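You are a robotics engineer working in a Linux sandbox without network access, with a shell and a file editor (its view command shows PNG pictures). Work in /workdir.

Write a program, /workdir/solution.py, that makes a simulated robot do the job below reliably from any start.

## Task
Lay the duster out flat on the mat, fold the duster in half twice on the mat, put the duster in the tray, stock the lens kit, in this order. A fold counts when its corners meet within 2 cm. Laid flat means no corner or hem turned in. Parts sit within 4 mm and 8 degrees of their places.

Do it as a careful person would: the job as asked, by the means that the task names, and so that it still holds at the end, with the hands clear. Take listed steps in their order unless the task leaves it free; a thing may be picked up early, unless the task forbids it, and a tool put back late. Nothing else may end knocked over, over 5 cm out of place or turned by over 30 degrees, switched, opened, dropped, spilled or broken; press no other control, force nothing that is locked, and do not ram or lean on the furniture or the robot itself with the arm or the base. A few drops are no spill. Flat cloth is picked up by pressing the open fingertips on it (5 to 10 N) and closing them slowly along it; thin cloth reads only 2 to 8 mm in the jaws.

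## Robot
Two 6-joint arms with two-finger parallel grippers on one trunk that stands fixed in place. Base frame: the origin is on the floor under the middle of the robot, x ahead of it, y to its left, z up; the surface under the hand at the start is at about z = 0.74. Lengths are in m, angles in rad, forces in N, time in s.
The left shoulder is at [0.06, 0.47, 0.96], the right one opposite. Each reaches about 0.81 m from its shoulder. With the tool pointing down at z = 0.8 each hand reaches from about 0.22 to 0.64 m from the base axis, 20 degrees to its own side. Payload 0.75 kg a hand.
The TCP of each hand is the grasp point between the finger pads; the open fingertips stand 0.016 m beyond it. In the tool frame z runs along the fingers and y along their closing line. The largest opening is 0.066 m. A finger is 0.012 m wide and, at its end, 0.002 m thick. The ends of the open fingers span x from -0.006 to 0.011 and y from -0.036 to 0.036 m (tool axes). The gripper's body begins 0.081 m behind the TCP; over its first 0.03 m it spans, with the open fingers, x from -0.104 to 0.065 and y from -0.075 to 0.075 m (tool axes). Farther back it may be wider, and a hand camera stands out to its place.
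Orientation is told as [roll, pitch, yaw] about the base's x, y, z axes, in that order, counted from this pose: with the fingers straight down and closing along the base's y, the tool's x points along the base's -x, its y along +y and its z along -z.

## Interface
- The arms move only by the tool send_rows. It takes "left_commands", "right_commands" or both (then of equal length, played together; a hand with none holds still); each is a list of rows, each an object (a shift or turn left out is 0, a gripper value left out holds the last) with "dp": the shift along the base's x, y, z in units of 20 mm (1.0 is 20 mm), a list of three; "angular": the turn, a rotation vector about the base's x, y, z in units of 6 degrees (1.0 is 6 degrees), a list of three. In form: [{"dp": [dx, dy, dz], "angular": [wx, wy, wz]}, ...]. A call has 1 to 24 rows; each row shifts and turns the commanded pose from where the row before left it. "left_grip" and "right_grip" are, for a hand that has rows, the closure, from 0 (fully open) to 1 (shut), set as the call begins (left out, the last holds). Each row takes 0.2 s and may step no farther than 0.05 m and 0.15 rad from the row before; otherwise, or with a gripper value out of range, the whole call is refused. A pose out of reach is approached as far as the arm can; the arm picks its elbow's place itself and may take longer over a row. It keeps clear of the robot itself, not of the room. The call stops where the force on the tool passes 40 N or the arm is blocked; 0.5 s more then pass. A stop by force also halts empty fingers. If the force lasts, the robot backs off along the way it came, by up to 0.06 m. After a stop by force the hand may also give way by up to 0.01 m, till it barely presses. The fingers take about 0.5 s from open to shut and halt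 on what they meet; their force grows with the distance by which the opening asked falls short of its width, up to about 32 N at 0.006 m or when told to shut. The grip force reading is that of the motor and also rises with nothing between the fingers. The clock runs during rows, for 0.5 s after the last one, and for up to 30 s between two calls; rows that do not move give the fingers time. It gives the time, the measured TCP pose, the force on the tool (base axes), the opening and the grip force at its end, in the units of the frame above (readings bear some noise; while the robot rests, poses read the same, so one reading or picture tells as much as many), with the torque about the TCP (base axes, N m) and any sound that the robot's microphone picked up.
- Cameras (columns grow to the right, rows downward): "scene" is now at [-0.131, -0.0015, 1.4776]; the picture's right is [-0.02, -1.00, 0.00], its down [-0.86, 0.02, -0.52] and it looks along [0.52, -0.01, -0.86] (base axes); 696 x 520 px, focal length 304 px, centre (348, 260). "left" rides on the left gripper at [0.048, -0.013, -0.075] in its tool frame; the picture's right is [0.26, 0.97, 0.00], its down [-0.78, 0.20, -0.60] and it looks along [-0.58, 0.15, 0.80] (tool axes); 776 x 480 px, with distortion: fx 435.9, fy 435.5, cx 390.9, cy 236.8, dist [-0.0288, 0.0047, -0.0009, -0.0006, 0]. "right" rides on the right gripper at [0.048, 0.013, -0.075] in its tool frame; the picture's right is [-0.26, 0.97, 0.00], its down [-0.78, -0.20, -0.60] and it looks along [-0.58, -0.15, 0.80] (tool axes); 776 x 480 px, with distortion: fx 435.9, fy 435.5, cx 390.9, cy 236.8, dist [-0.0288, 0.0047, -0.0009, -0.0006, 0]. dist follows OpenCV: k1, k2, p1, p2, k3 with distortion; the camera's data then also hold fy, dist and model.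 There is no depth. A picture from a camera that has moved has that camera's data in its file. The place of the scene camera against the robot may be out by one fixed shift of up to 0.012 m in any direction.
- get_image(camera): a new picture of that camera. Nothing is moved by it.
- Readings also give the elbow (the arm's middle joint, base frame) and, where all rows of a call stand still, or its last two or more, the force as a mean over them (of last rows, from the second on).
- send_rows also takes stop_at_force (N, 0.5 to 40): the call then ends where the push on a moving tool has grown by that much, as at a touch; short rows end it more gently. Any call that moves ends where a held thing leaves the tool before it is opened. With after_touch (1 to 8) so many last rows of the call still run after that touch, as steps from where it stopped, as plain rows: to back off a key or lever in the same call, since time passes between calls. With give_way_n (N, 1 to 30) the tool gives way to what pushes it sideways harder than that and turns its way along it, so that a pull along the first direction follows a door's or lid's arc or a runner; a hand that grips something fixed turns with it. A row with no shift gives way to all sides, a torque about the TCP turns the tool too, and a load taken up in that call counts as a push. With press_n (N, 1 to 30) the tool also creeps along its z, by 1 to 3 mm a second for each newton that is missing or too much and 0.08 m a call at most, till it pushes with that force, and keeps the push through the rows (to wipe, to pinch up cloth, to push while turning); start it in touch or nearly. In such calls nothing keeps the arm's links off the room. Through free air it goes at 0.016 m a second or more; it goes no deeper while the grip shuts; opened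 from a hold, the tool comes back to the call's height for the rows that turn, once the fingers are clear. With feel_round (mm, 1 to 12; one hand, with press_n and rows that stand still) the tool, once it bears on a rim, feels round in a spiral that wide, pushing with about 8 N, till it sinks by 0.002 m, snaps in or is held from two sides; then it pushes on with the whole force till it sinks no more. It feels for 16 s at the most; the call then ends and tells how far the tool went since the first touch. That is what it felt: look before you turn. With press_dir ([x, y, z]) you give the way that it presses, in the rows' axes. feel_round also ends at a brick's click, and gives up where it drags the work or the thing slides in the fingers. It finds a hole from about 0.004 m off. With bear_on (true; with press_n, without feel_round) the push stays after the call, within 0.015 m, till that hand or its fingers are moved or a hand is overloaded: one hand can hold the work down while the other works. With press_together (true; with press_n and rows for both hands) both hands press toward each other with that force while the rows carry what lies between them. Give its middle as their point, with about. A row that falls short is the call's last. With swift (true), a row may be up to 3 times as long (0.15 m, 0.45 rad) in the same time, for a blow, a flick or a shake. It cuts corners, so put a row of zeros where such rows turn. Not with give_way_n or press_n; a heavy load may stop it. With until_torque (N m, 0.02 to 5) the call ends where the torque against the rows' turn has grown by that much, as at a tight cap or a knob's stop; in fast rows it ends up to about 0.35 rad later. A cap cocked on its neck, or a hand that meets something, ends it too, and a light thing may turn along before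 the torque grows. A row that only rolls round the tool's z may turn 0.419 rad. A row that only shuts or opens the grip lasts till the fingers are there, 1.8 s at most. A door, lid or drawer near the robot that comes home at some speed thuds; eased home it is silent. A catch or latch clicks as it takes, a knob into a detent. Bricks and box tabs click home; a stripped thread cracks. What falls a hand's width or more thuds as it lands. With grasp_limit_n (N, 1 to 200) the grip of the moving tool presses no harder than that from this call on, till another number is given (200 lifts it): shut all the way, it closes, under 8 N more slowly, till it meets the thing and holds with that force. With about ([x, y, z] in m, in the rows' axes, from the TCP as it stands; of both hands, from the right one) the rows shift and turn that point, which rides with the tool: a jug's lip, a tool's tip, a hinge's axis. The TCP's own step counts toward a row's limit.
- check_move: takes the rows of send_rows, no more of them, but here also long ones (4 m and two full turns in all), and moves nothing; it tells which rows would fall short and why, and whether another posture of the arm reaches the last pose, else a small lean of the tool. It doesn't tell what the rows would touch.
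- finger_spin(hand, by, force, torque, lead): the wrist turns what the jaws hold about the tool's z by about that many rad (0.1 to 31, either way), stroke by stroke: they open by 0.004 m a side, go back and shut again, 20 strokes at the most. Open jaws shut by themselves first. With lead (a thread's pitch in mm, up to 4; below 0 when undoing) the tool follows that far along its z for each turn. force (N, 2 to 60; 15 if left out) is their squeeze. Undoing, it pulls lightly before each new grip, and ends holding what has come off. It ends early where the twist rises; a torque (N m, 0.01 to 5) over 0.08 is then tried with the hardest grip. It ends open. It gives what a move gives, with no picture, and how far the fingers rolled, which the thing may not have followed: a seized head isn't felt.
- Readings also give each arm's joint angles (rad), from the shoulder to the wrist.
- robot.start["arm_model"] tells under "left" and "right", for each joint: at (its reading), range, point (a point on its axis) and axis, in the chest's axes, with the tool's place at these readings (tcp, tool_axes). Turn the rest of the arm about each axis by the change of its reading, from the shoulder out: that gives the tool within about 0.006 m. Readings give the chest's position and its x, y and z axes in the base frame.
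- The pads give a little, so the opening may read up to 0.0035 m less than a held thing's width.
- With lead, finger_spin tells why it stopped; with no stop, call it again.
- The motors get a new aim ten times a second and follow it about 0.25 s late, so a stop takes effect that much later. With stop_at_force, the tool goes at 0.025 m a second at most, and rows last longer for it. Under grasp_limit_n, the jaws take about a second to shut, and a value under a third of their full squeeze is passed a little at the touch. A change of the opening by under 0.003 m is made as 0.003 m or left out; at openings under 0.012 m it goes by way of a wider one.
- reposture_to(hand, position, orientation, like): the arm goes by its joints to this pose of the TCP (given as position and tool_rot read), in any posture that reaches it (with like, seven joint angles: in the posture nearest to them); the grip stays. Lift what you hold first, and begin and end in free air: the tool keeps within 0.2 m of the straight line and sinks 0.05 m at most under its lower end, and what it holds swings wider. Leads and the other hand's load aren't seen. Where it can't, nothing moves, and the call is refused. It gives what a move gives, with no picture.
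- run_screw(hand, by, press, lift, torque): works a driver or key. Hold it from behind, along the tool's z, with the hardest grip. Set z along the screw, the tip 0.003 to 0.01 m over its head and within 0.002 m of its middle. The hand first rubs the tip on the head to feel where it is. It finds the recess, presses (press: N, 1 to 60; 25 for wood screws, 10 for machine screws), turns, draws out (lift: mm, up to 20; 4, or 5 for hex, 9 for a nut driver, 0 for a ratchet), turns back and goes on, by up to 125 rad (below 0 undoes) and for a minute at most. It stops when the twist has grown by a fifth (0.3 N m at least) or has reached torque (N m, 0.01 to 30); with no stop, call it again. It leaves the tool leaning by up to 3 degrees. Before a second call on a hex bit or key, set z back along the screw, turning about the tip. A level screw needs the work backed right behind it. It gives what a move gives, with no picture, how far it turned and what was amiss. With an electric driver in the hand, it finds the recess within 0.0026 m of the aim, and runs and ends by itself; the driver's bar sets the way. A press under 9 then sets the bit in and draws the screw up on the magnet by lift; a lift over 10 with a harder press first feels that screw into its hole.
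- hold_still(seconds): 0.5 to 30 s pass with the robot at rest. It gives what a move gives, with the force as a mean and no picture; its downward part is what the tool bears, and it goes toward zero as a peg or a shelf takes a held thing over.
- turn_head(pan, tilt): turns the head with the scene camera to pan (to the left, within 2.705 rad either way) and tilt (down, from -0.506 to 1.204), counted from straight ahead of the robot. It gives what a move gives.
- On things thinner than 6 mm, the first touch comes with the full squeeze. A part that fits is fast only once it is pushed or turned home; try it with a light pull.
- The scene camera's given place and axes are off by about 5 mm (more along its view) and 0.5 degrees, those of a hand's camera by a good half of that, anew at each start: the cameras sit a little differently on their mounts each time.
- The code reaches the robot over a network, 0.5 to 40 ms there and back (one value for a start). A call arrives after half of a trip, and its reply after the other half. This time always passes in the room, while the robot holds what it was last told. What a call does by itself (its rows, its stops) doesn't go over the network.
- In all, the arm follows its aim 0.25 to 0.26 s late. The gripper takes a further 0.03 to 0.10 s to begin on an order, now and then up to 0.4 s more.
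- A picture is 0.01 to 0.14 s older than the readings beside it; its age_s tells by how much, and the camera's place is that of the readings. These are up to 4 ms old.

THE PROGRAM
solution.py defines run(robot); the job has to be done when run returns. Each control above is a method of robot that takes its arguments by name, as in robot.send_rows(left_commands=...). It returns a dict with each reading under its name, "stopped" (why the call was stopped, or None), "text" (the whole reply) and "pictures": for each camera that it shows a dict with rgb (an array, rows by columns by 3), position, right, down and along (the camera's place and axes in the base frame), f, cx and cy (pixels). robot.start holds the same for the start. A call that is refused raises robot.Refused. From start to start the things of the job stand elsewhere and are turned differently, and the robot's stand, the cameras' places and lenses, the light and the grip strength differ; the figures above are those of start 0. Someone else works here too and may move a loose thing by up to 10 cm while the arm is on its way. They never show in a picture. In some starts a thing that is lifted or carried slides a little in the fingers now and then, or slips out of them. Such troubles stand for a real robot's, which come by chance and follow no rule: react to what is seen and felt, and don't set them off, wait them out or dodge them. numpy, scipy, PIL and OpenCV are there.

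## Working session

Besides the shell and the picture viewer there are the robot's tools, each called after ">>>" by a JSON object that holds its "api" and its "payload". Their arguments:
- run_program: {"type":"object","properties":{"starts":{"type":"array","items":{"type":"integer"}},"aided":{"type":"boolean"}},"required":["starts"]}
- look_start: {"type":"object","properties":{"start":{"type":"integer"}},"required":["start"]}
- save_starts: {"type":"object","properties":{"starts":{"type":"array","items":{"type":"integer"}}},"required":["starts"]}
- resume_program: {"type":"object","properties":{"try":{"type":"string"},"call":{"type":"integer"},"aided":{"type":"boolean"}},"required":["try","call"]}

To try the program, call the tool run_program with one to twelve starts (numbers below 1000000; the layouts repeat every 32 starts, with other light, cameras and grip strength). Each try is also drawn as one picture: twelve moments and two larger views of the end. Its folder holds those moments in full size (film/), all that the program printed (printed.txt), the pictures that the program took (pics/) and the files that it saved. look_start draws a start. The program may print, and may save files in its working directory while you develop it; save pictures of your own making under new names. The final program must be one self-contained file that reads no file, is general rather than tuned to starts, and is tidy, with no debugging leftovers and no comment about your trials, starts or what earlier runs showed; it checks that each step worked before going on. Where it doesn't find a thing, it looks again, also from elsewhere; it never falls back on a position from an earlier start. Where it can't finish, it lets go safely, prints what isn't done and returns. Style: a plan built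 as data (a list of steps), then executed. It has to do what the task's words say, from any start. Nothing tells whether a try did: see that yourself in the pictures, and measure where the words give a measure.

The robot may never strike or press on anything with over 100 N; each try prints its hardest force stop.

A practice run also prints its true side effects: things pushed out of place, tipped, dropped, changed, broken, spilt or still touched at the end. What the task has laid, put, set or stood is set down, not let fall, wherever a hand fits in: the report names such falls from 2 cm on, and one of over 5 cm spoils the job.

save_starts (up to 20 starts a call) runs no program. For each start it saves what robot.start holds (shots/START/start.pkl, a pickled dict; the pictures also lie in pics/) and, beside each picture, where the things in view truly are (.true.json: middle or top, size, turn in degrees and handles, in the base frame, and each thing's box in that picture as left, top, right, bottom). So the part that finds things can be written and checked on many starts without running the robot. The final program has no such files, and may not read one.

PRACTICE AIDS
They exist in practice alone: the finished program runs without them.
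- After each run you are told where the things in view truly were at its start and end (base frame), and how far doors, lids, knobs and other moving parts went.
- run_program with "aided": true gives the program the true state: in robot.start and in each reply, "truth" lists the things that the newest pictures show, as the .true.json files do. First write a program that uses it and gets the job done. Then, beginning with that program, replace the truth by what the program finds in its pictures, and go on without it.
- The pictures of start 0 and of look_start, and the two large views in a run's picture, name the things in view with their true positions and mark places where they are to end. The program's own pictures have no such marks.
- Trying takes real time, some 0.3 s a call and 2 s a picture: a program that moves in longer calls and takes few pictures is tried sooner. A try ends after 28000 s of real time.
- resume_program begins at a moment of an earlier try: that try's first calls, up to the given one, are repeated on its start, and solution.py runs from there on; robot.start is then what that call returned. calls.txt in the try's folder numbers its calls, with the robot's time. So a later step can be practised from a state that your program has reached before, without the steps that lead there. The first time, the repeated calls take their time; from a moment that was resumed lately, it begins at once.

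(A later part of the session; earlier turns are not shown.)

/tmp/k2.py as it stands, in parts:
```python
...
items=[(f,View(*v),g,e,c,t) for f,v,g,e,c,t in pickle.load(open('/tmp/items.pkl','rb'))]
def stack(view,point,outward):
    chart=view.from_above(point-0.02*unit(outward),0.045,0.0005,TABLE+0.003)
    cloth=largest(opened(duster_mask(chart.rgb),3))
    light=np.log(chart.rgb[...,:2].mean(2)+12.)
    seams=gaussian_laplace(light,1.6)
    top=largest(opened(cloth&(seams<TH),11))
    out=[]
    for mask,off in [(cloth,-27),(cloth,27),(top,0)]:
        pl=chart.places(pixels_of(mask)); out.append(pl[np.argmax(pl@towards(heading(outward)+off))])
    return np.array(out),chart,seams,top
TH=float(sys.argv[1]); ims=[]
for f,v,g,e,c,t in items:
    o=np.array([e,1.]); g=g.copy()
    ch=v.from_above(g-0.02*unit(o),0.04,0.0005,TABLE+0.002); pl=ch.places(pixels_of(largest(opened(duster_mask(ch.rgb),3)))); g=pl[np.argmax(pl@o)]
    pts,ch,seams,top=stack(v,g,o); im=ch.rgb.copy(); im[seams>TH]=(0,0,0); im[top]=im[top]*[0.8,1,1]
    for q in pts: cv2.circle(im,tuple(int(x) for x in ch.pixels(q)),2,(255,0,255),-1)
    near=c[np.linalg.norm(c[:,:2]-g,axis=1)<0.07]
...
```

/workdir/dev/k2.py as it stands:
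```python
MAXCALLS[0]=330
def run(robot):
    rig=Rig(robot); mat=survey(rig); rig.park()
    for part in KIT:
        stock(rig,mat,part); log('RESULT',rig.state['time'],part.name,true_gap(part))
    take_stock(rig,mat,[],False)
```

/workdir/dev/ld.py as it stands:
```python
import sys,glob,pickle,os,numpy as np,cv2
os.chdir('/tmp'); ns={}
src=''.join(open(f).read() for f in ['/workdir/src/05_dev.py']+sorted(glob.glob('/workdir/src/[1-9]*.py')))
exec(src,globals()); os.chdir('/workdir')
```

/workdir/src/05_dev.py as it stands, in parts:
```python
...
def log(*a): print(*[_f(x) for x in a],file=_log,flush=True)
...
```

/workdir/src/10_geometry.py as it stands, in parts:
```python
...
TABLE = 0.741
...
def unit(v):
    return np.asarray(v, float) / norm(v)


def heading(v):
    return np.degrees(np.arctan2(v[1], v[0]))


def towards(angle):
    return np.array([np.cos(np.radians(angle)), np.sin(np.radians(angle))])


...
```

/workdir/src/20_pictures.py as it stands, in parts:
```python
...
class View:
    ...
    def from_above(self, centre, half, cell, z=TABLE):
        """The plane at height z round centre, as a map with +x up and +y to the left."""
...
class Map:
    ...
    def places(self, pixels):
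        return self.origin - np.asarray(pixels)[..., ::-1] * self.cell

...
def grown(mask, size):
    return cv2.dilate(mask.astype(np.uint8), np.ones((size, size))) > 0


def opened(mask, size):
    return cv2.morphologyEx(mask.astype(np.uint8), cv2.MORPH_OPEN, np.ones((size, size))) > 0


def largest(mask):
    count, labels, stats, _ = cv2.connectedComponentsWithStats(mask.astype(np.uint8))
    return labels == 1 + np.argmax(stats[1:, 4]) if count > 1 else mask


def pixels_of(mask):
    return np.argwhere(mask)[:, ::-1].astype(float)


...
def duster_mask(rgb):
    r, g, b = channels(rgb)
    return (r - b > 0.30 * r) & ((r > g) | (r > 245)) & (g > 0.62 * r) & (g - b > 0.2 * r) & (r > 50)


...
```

View /workdir/pics/a.png

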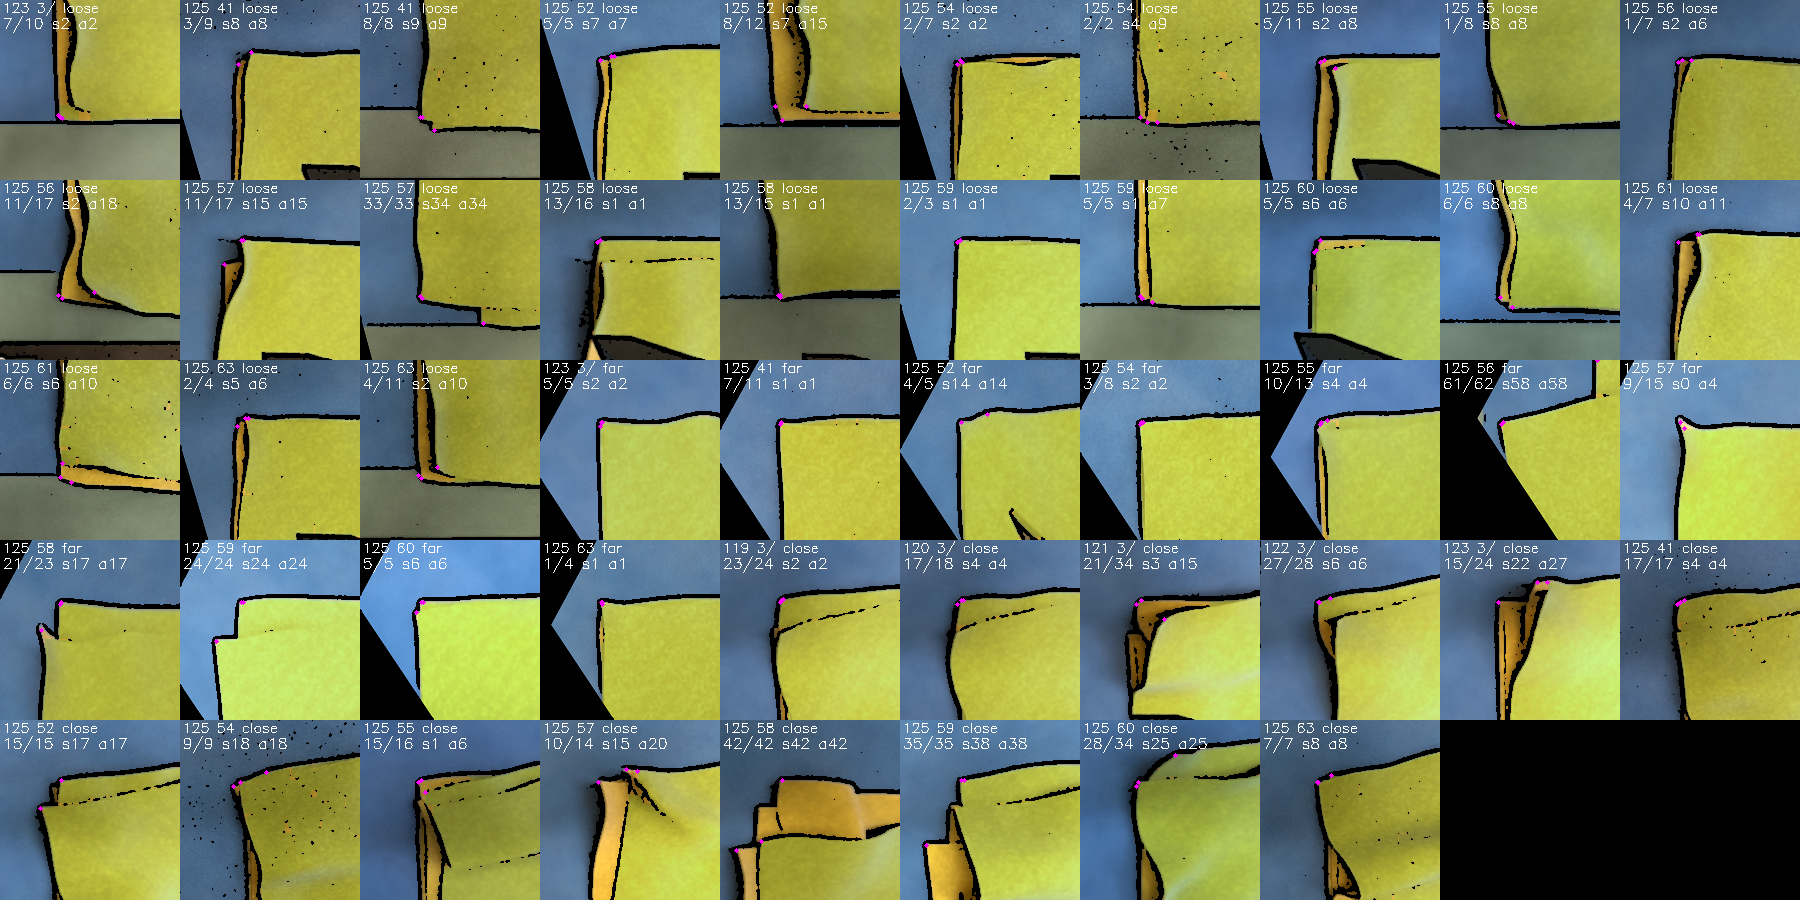

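```bash
cd /workdir; python3 - <<'E'
p='/tmp/k2.py'; s=open(p).read()
a=s.index('def stack'); b=s.index('TH=float')
s=s[:a]+'''def stack(view,point,outward):
    chart=view.from_above(point-0.02*unit(outward),0.045,0.0005,TABLE+0.003)
    cloth=largest(opened(duster_mask(chart.rgb),3))
    seams=np.clip(gaussian_laplace(np.log(chart.rgb[...,:2].mean(2)+12.),1.6),-0.01,CL)*grown(cloth,7)
    def arm(way):
        line=cv2.line(np.zeros((81,81)),(40,40),(40-np.round(36*towards(way)[::-1]).astype(int)).tolist(),1)
        return cv2.filter2D(seams,-1,line/line.sum())
    score=np.minimum(*[np.max([arm(heading(outward)+side+off) for off in range(-25,26,5)],axis=0) for side in (135,-135)])
    pl=chart.places(pixels_of(cloth))
    ends=pl[np.argmax(pl@towards(heading(outward)+np.array([-24,24])),axis=0)]
    inner=chart.places(pixels_of((score>TH)&cloth)); inner=inner[norm(inner-point,axis=1)<0.035]
    return np.vstack([ends,inner]),chart,seams,score>TH
CL=float(sys.argv[2])
'''+s[b:]
s=s.replace("im[seams>TH]=(0,0,0); im[top]=im[top]*[0.8,1,1]","im[top]=(255,0,0)").replace("for q in pts: cv2","for q in pts[:2]: cv2")
open(p,'w').write(s)
E
python3 /tmp/k2.py 0.0045 0.008
```

```text
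(no output)
```

View /workdir/pics/a.png

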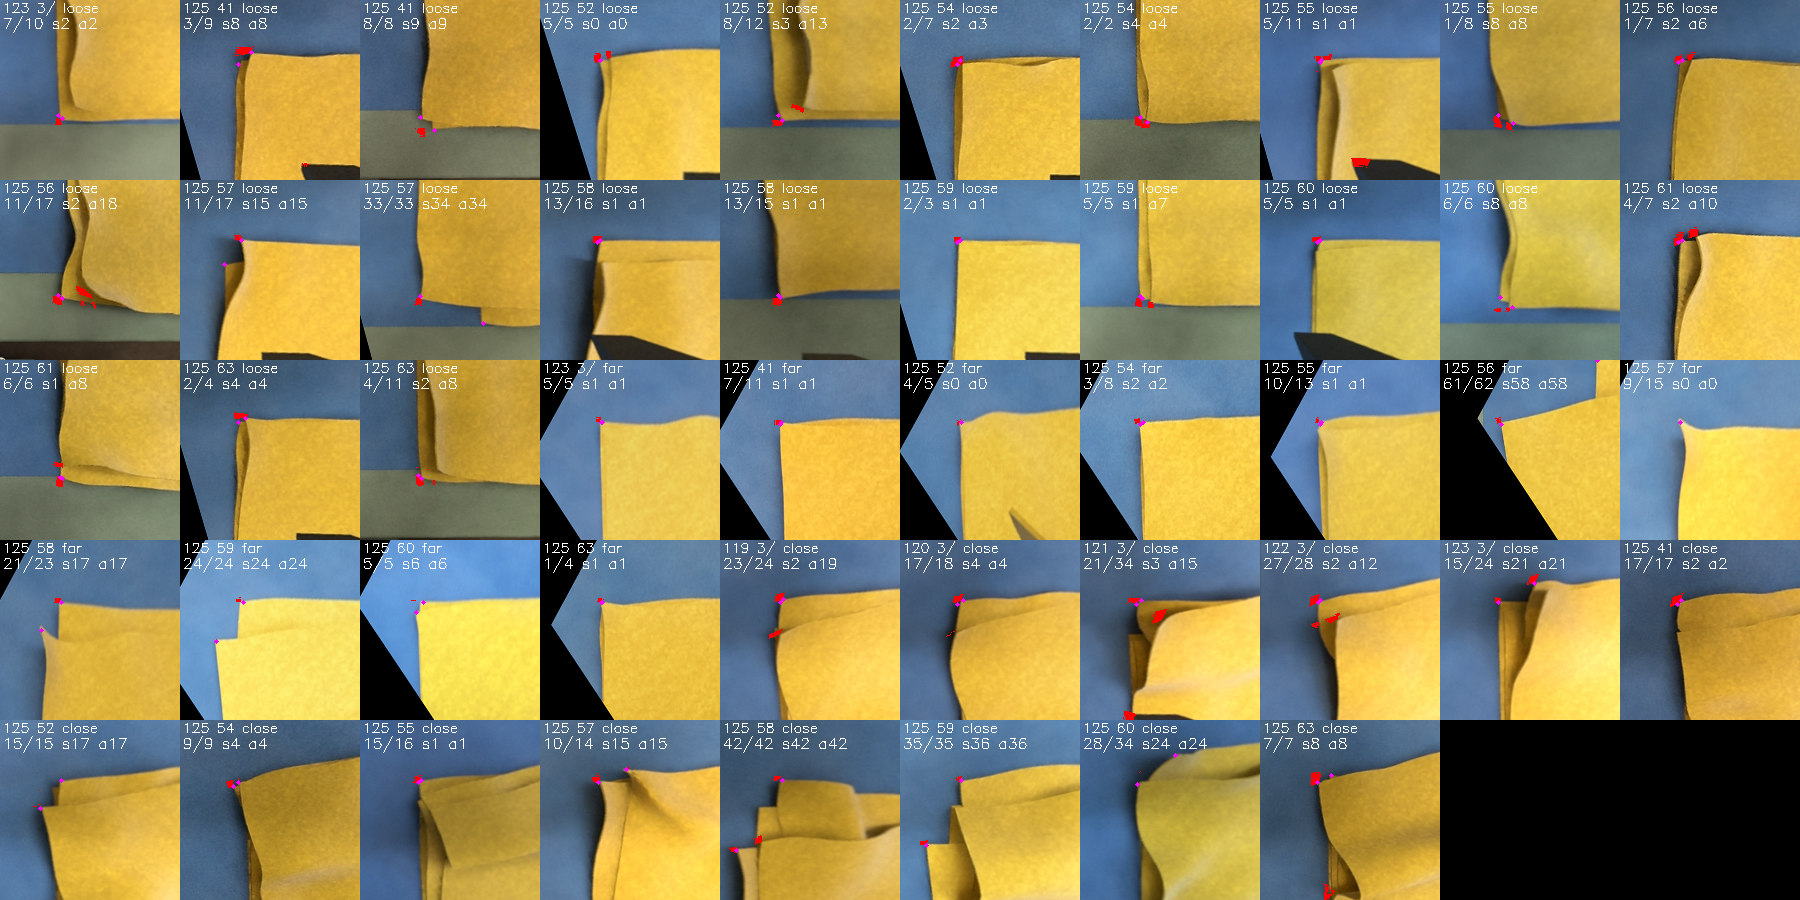

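```bash
cd /workdir; sed -i 's/items.append((f,View(\*out\[0\]),cs\[0\],1,c,.close.))/items+=[(f,View(*o),cs[0],1,c,"close%d"%i) for i,o in enumerate(out)]/; s/if int(f\[5:8\])>=117: items+=/if int(f[5:8])>=110: items+=/' /tmp/k.py; python3 /tmp/k.py; python3 - <<'E'
p='/tmp/k2.py'; s=open(p).read()
s=s.replace("seams=np.clip(gaussian_laplace(np.log(chart.rgb[...,:2].mean(2)+12.),1.6),-0.01,CL)*grown(cloth,7)","seams=cv2.dilate(np.clip(gaussian_laplace(np.log(chart.rgb[...,:2].mean(2)+12.),1.8),0,CL),np.ones((3,3)))*grown(cloth,9)")
s=s.replace("(score>TH)&cloth","(score>TH)&grown(cloth,3)").replace("for f,v,g,e,c,t in items:","for f,v,g,e,c,t in [i for i in items if i[5]!='far']:")
open(p,'w').write(s)
E
python3 /tmp/k2.py 0.0048 0.006
```

```text
62
```

View /workdir/pics/a.png

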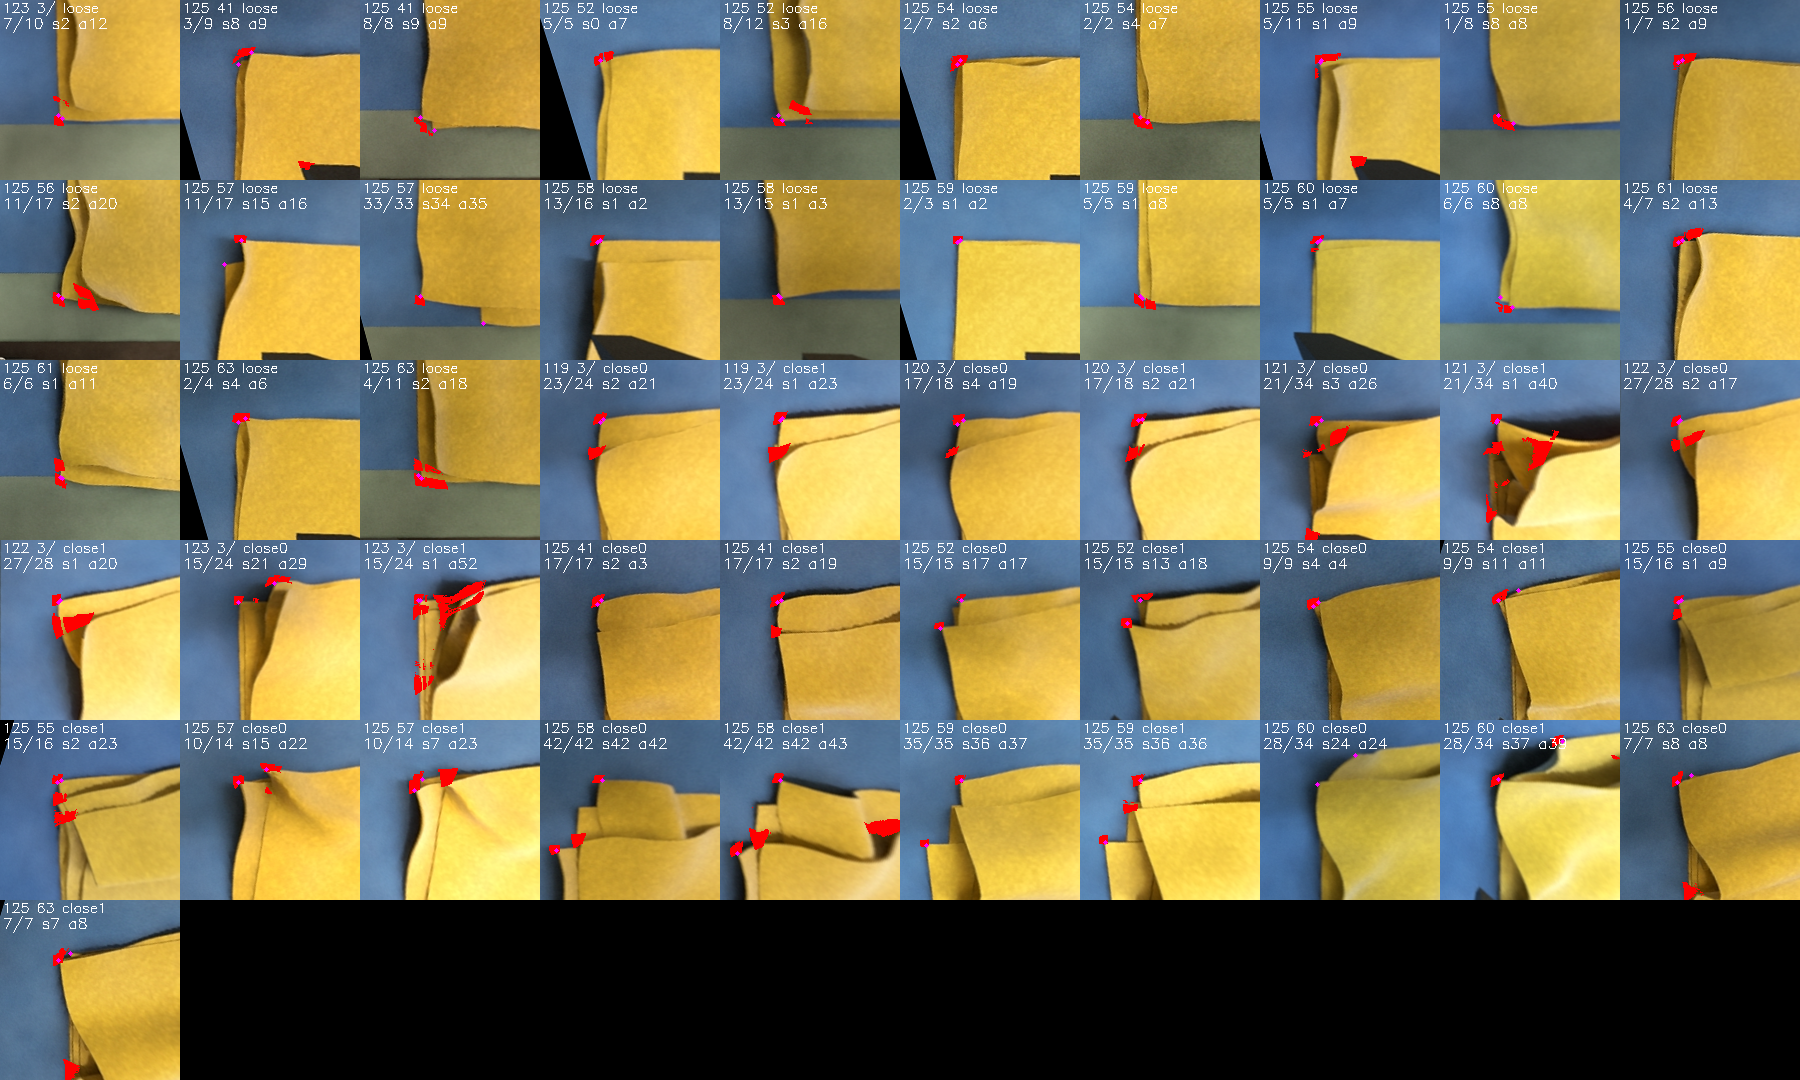

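```bash
cd /workdir; cat > dev/f6.py <<'E'
import sys,glob,re
for d in sorted(glob.glob(f'/workdir/runs/{sys.argv[1]}_start*')):
    if len(sys.argv)>2 and d.split('start')[1] not in sys.argv[2:]: continue
    out=['==',d.split('start')[1]]
    for l in open(d+'/log.txt'):
        w=l.split()
        if l.startswith('ROUND'): out.append(f"\n {w[2]}"+('L' if 'left' in l else '')+('R' if 'right' in l else '') if 'left' not in l and 'right' not in l else f"| {w[2]}"+('L' if 'left' in l else '')+('R' if 'right' in l else ''))
        if l.startswith('PINCH'): out.append(f"p{w[1][0]}{float(w[-3])*1000:.1f}:{w[-1][:-1]}")
        if l.startswith('AIR'): out.append(f"a{float(w[2])*1000:.1f}:{w[5][:-1]}")
        m=re.match(r'  pic s_\d+ D=([\d.]+) A=([\d.]+) (.*) rt',l)
        if m: out.append(f"D{m.group(1)[2:]} A{m.group(2)[3:]} {m.group(3).replace(' ','')}")
        if l.startswith('LAY'): out.append(f"LAY{float(w[1])*1000:.0f}")
        if l.startswith('SWUNG'): out.append('swung')
        if l.startswith('SQUARE'): out.append(f"SQ{w[-1][:4]}")
        if l.startswith('HEMS'): out.append('H'+str(len(re.findall('True, True',l))))
        if l.startswith('STROKES'): out.append('dr')
        if l.startswith('SHEET flat'): out.append('flat? '+' '.join(str(round(float(x)*1000)) for x in re.findall(r'[\d.]+',l[l.find(']]'):])[:9]))
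        if l.startswith('DONE lay'): out.append('FLAT')
    print(*out)
E
python3 dev/f6.py 125; python3 dev/g.py 125 40,56,61 "v:free,v:flat" 190
```

```text
== 40 
 15 pl4.2:45 | 34L a1.6:39 | 54R a1.6:22 | 70LR D183 A50 [(0,19),(2,35)] LAY376 pl1.9:16 | 94LR D269 A70 [(1,24),(2,35)] LAY264 swung 
 106 SQ0.98 dr dr dr dr flat? 308 322 322 315 4 3 8 5 8 
 152 H0 pl0.0:73 
 168 H0 
 175 H0 pl2.0:14 | 191L a1.6:25 | 207LR D210 A48 [(0,22),(2,21)] LAY389 pl6.2:8 | 230LR D294 A47 [(1,8),(2,21)] | 237L a1.4:27 | 257R a1.5:39 | 274LR D172 A43 [(2,40),(0,28)] LAY390 pl0.0:35 pl1.5:18 | 313LR D302 A71 [(3,26),(0,30)] LAY262 swung 
 324 H0 pl1.8:90 | 338L a1.6:52 | 357R a1.6:21 | 373LR D165 A42 [(2,19),(0,55)] LAY364 pl0.0:28 pl2.1:6 | 410LR D301 A71 [(3,13),(0,57)] LAY229 swung 
 421 H0 pl1.8:14 | 437L a1.6:33 | 454LR D211 A51 [(1,18),(3,30)] LAY387 pl1.9:12 | 480LR D286 A84 [(0,17),(3,29)] LAY281 swung 
 491 SQ1.00 dr
== 41 
 15 pl4.3:39 | 34L a1.6:21 | 54R a0.7:26 a1.6:35 | 87LR D162 A41 [(0,29),(2,25)] LAY388 pl0.0:49 pl2.0:15 | 131LR D296 A90 [(3,13),(2,24)] LAY290 
 140 SQ1.00 dr flat? 315 319 317 316 4 2 5 5 4 flat? 315 319 317 316 4 2 5 5 4 FLAT
== 52 
 15 pl1.9:32 | 29L a1.5:21 | 49R a1.9:18 | 64LR D160 A40 [(3,16),(1,21)] LAY385 pl0.0:40 pl1.9:7 | 96LR D220 A38 [(0,6),(1,21)] | 103L a1.1:32 | 123R a1.5:31 | 139LR D198 A51 [(1,28),(3,31)] LAY402 pl1.9:19 | 162LR D274 A75 [(2,22),(3,21)] LAY288 
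 174 SQ1.01 dr flat? 312 314 295 321 5 0 5 8 9 
 193 H2 pl1.5:13 pr1.9:37 | 212LR D256 A81 [(0,22),(3,36)] LAY289 
 222 SQ1.00 dr flat? 314 308 317 325 1 1 10 10 11 flat? 314 308 317 325 1 1 10 10 11 FLAT
== 54 
 15 pl2.5:44 | 32L a0.3:44 a1.7:41 | 68R a1.7:40 | 83LR D212 A49 [(0,41),(2,42)] LAY370 pl0.0:41 pl9.0:15 | 126LR D282 A83 [(3,18),(2,40)] LAY266 
 137 SQ1.00 dr flat? 318 322 317 321 6 1 4 3 4 flat? 318 322 317 320 6 1 4 3 4 FLAT
== 55 
 15 pl3.2:27 | 32L a1.6:39 | 55R a1.6:29 | 71LR D203 A47 [(0,20),(2,37)] LAY388 pl1.3:18 | 92LR D297 A85 [(1,10),(2,36)] LAY280 
 102 SQ1.00 dr flat? 313 315 313 302 2 3 11 4 8 flat? 313 315 313 302 2 3 11 4 8 FLAT
== 56 
 15 pl3.1:19 | 32L a1.6:34 | 51R a1.3:38 | 68LR D185 A48 [(0,36),(2,44)] LAY368 pl1.6:15 | 90LR D280 A61 [(1,24),(2,34)] | 96R a0.0:55 a1.6:64 | 132L a1.8:51 a1.8:56 | 170R a0.0:50 a1.8:29 | 203LR D148 A37 [(0,32),(2,50)] LAY365 pl1.8:6 | 226LR D268 A63 [(1,9),(2,50)] | 233L a0.0:27 a1.6:31 | 267LR D236 A53 [(1,9),(3,30)] LAY407 pl3.1:8 | 296LR D254 A46 [(2,6),(3,27)] | 303L a6.5:30 | 324R a1.8:40 | 344L a1.3:27 | 360LR D185 A48 [(3,41),(1,22)] LAY384 pl1.6:14 | 382LR D263 A79 [(0,21),(1,22)] LAY286 
 392 SQ1.03 dr flat? 314 308 318 315 7 3 7 7 11 flat? 314 308 318 315 7 3 7 7 10 FLAT | 483LR D484 A67 [(1,46),(1,121)] | 487L
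== 57 
 15 pl4.0:26 | 30L a3.0:23 | 50R a1.7:58 | 70L a1.7:46 | 90R a1.7:22 | 109LR D178 A44 [(0,23),(2,39)] LAY403 pl1.3:14 | 131LR D321 A91 [(3,13),(2,37)] LAY265 
 142 SQ1.01 dr flat? 319 315 322 308 2 6 9 10 9 flat? 319 315 322 308 2 6 9 11 9 FLAT
== 58 
 15 pl3.6:13 | 33L a1.2:21 | 53R a1.2:45 | 68LR D167 A39 [(0,40),(2,22)] LAY382 pl1.9:9 | 92LR D291 A85 [(1,11),(2,22)] LAY288 
 101 SQ0.99 dr flat? 318 318 317 313 5 1 8 10 8 flat? 318 318 316 313 5 1 8 10 8 FLAT 
 221 pl4.1:95 | 234L a2.6:72 | 253R a1.7:101 | 273L a2.6:25 | 294R a0.0:57 a1.9:86 | 330L a1.7:23 | 350R a1.9:59 | 369L a0.5:26 a2.6:25 | 411R a5.3:69 | 431L a1.9:76 | 452R a2.4:65 | 473L a0.0:29
== 59 
 15 pl2.3:43 | 32L a1.4:32 | 51R a0.9:29 a1.2:31 | 84LR D186 A46 [(0,27),(2,31)] LAY401 pl1.1:2 | 115LR D257 A76 [(3,2),(2,27)] LAY288 
 125 SQ0.97 dr flat? 313 313 315 318 1 0 4 3 5 flat? 313 313 316 318 1 1 4 3 5 FLAT
== 60 
 15 pl4.1:49 | 30L a1.5:11 | 48R a1.5:29 | 65LR D207 A50 [(3,24),(1,16)] LAY403 pl2.0:26 | 91LR D292 A84 [(0,21),(1,16)] LAY294 
 100 H1 pl2.0:29 pr2.2:35 | 124LR D302 A81 [(3,28),(2,44)] LAY214 
 135 H1 pl0.0:58 pr1.9:11 pl2.0:25 | 166LR D323 A73 [(0,23),(1,13)] LAY188 
 176 H1 pl2.4:33 pr2.0:20 | 195LR D297 A76 [(3,30),(2,20)] LAY231 
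 206 SQ0.96 dr dr flat? 314 319 316 312 2 3 3 5 4 flat? 314 319 316 312 2 4 3 5 4 FLAT
== 61 
 15 pl5.1:28 | 38L a1.4:45 | 58R a1.6:28 | 75LR D183 A47 [(0,33),(2,41)] LAY377 pl1.4:17 | 100LR D294 A65 [(1,22),(2,27)] | 106L a1.6:47 | 124LR D201 A53 [(1,21),(3,42)] LAY374 pl1.9:19 | 150LR D278 A83 [(0,24),(3,31)] LAY267 
 161 H1 pl1.9:29 pr2.2:43 | 178LR D293 A77 [(1,29),(2,42)] LAY220 
 189 SQ0.92 H0 pl1.9:30 | 207L a1.4:16 | 221LR D180 A42 [(0,32),(2,11)] LAY371 pl1.1:23 | 243LR D293 A90 [(3,22),(2,12)] LAY282 | 250R a1.4:29 | 269LR D221 A52 [(0,32),(2,17)] LAY405 pl1.6:19 | 299LR D359 A87 [(1,24),(2,20)] LAY278 
 310 H0 pr2.4:39 | 327R a1.6:38 | 346L a0.0:37 a1.6:38 | 380LR D240 A59 [(1,34),(3,32)] LAY372 pl9.2:21 | 406LR D281 A78 [(0,23),(3,21)] LAY286 
 415 SQ0.99 dr flat? 318 309 314 307 5 4 6 10 15 flat? 318 309 314 307 5 4 6 10 15 FLAT
== 63 
 15 pr2.5:15 | 27R a1.4:34 | 46L a0.0:26 a1.4:42 | 81LR D211 A57 [(0,35),(2,34)] LAY376 pl1.8:18 | 105LR D272 A82 [(1,26),(2,17)] LAY291 
 114 SQ1.02 dr flat? 321 322 317 326 5 5 11 7 8 flat? 321 321 317 326 5 6 11 7 8 FLAT
(1710, 570)
```

View /workdir/pics/a.png

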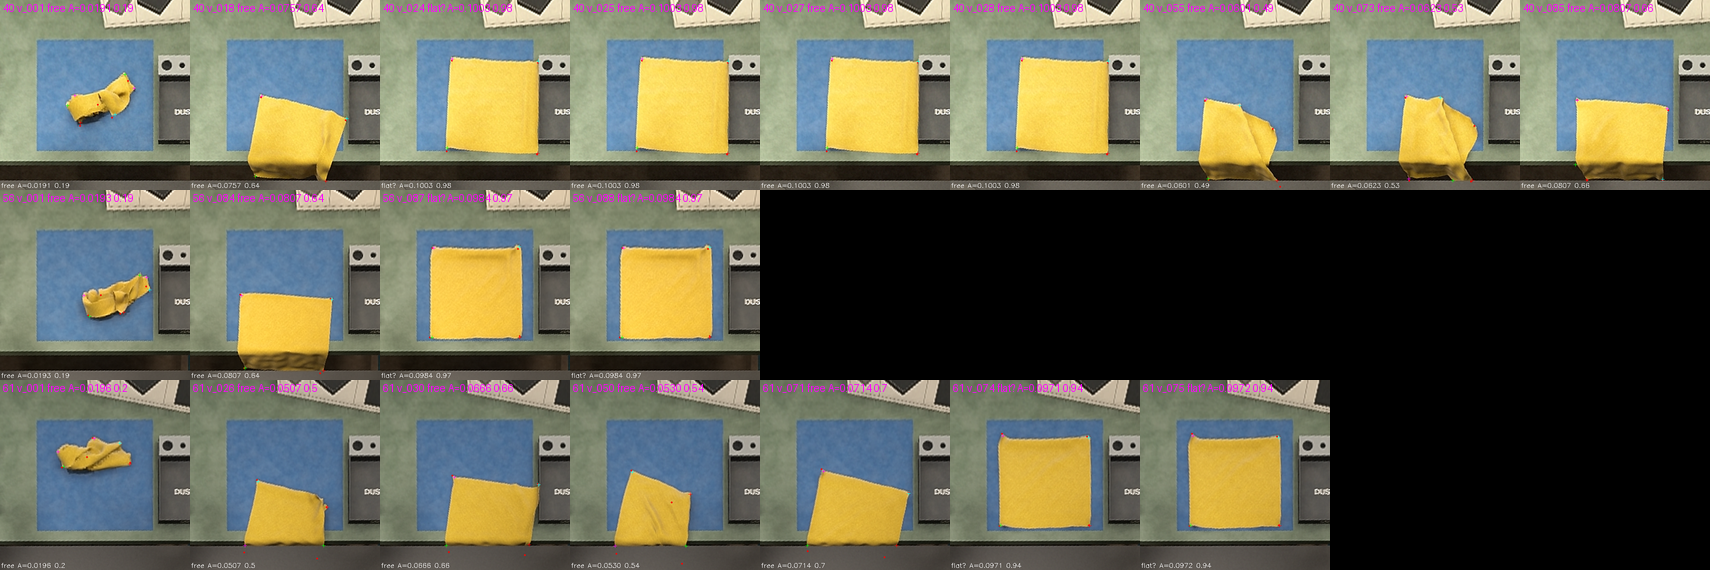

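```bash
cd /workdir; awk '/^FAILED/{on=1} on' runs/125_start58/log.txt | grep -E "^(AIR|TIP|  pic s)" | cut -c1-170; python3 dev/m.py 125_58 9 230 s,h 49 200
```

```text
  pic s_051 D=0.189 [(3, 88)] rt 753
TIP scene [113.059, -9.84, 37.76] hand [112.054, -14.816, 35.767] 1.4294 0.3264
AIR right 0.0026 32.7 [1, 72] [0.061, -0.004, 0.039] 0.1539
  pic s_056 D=0.169 [(1, 45)] rt 902
TIP scene [26.192, 68.767, 41.036] hand [52.018, 2.927, 43.059] 13.7873 19.1539
AIR left 0.0017 32.9 [3, 101] [0.025, 0.094, 0.026] 0.1518
  pic s_061 D=0.325 [(3, 76)] rt 1065
TIP scene [5.577, 11.319, -5.52] hand [5.769, 12.143, -5.209] 6.0628 0.5252
AIR right 0.0026 6.6 [1, 25] [0.008, 0.012, -0.021] 0.2807
  pic s_066 D=0.345 [(1, 32)] rt 1167
TIP scene [78.247, -31.142, 21.988] hand [69.75, 31.785, -2.369] 0.3296 2.6627
AIR left 0.0 26.2 [3, 57] [0.057, -0.0, 0.003] 0.2703
  pic s_071 D=0.355 [(1, 33)] rt 1219
TIP scene [77.082, 52.172, 13.659] hand [73.34, 71.591, 6.673] 1.2964 0.4604
AIR left 0.0019 32.8 [3, 86] [0.077, 0.038, 0.004] 0.281
  pic s_076 D=0.328 [(2, 115)] rt 1312
TIP scene [13.162, 24.619, 9.266] hand [8.51, -5.548, -2.571] 1.4569 1.1711
AIR right 0.0017 33.1 [0, 23] [0.006, 0.004, -0.022] 0.2838
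  pic s_081 D=0.351 [(0, 27)] rt 1392
TIP scene [80.873, 32.98, 40.088] hand [78.229, 46.262, 35.327] 0.6895 0.1241
AIR left 0.0019 33.1 [2, 59] [0.052, 0.024, 0.012] 0.2934
  pic s_086 D=0.333 [(3, 69)] rt 1477
TIP scene [11.451, 48.868, 16.398] hand [4.19, 1.538, -2.393] 1.7844 2.1711
AIR right 0.0005 33.1 [1, 26] [0.004, 0.021, -0.015] 0.2996
  pic s_091 D=0.316 [(3, 78)] rt 1532
TIP scene [7.43, 15.638, 3.764] hand [4.659, -0.69, -2.58] 1.3828 4.5545
AIR right 0.0026 6.7 [0, 25] [0.005, 0.015, -0.019] 0.2978
  pic s_096 D=0.334 [(0, 31)] rt 1611
TIP scene [76.594, -16.008, 15.907] hand [69.083, 44.966, -7.525] 1.915 8.2551
AIR left 0.0053 33.3 [2, 69] [0.069, 0.006, 0.001] 0.2859
  pic s_101 D=0.355 [(3, 95)] rt 1700
TIP scene [-18.552, -82.658, -30.584] hand [-0.928, -17.878, -5.867] 1.5399 3.3824
AIR right 0.0019 33.1 [1, 76] [-0.007, -0.057, -0.049] 0.2744
  pic s_106 D=0.309 [(1, 77)] rt 1787
TIP scene [22.301, 62.088, 28.742] hand [24.968, 50.705, 32.801] 0.9789 0.1416
AIR left 0.0024 32.6 [3, 65] [0.014, 0.061, 0.019] 0.256
  pic s_111 D=0.342 [(3, 57)] rt 1890
TIP scene [32.309, 7.254, 9.43] hand [25.936, -36.072, -6.262] 1.5014 0.4272
AIR right 0.0 14.1 [0, 29] [0.02, 0.005, -0.02] 0.2806
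  pic s_116 D=0.350 [(3, 66)] rt 1941
(2070, 690)
```

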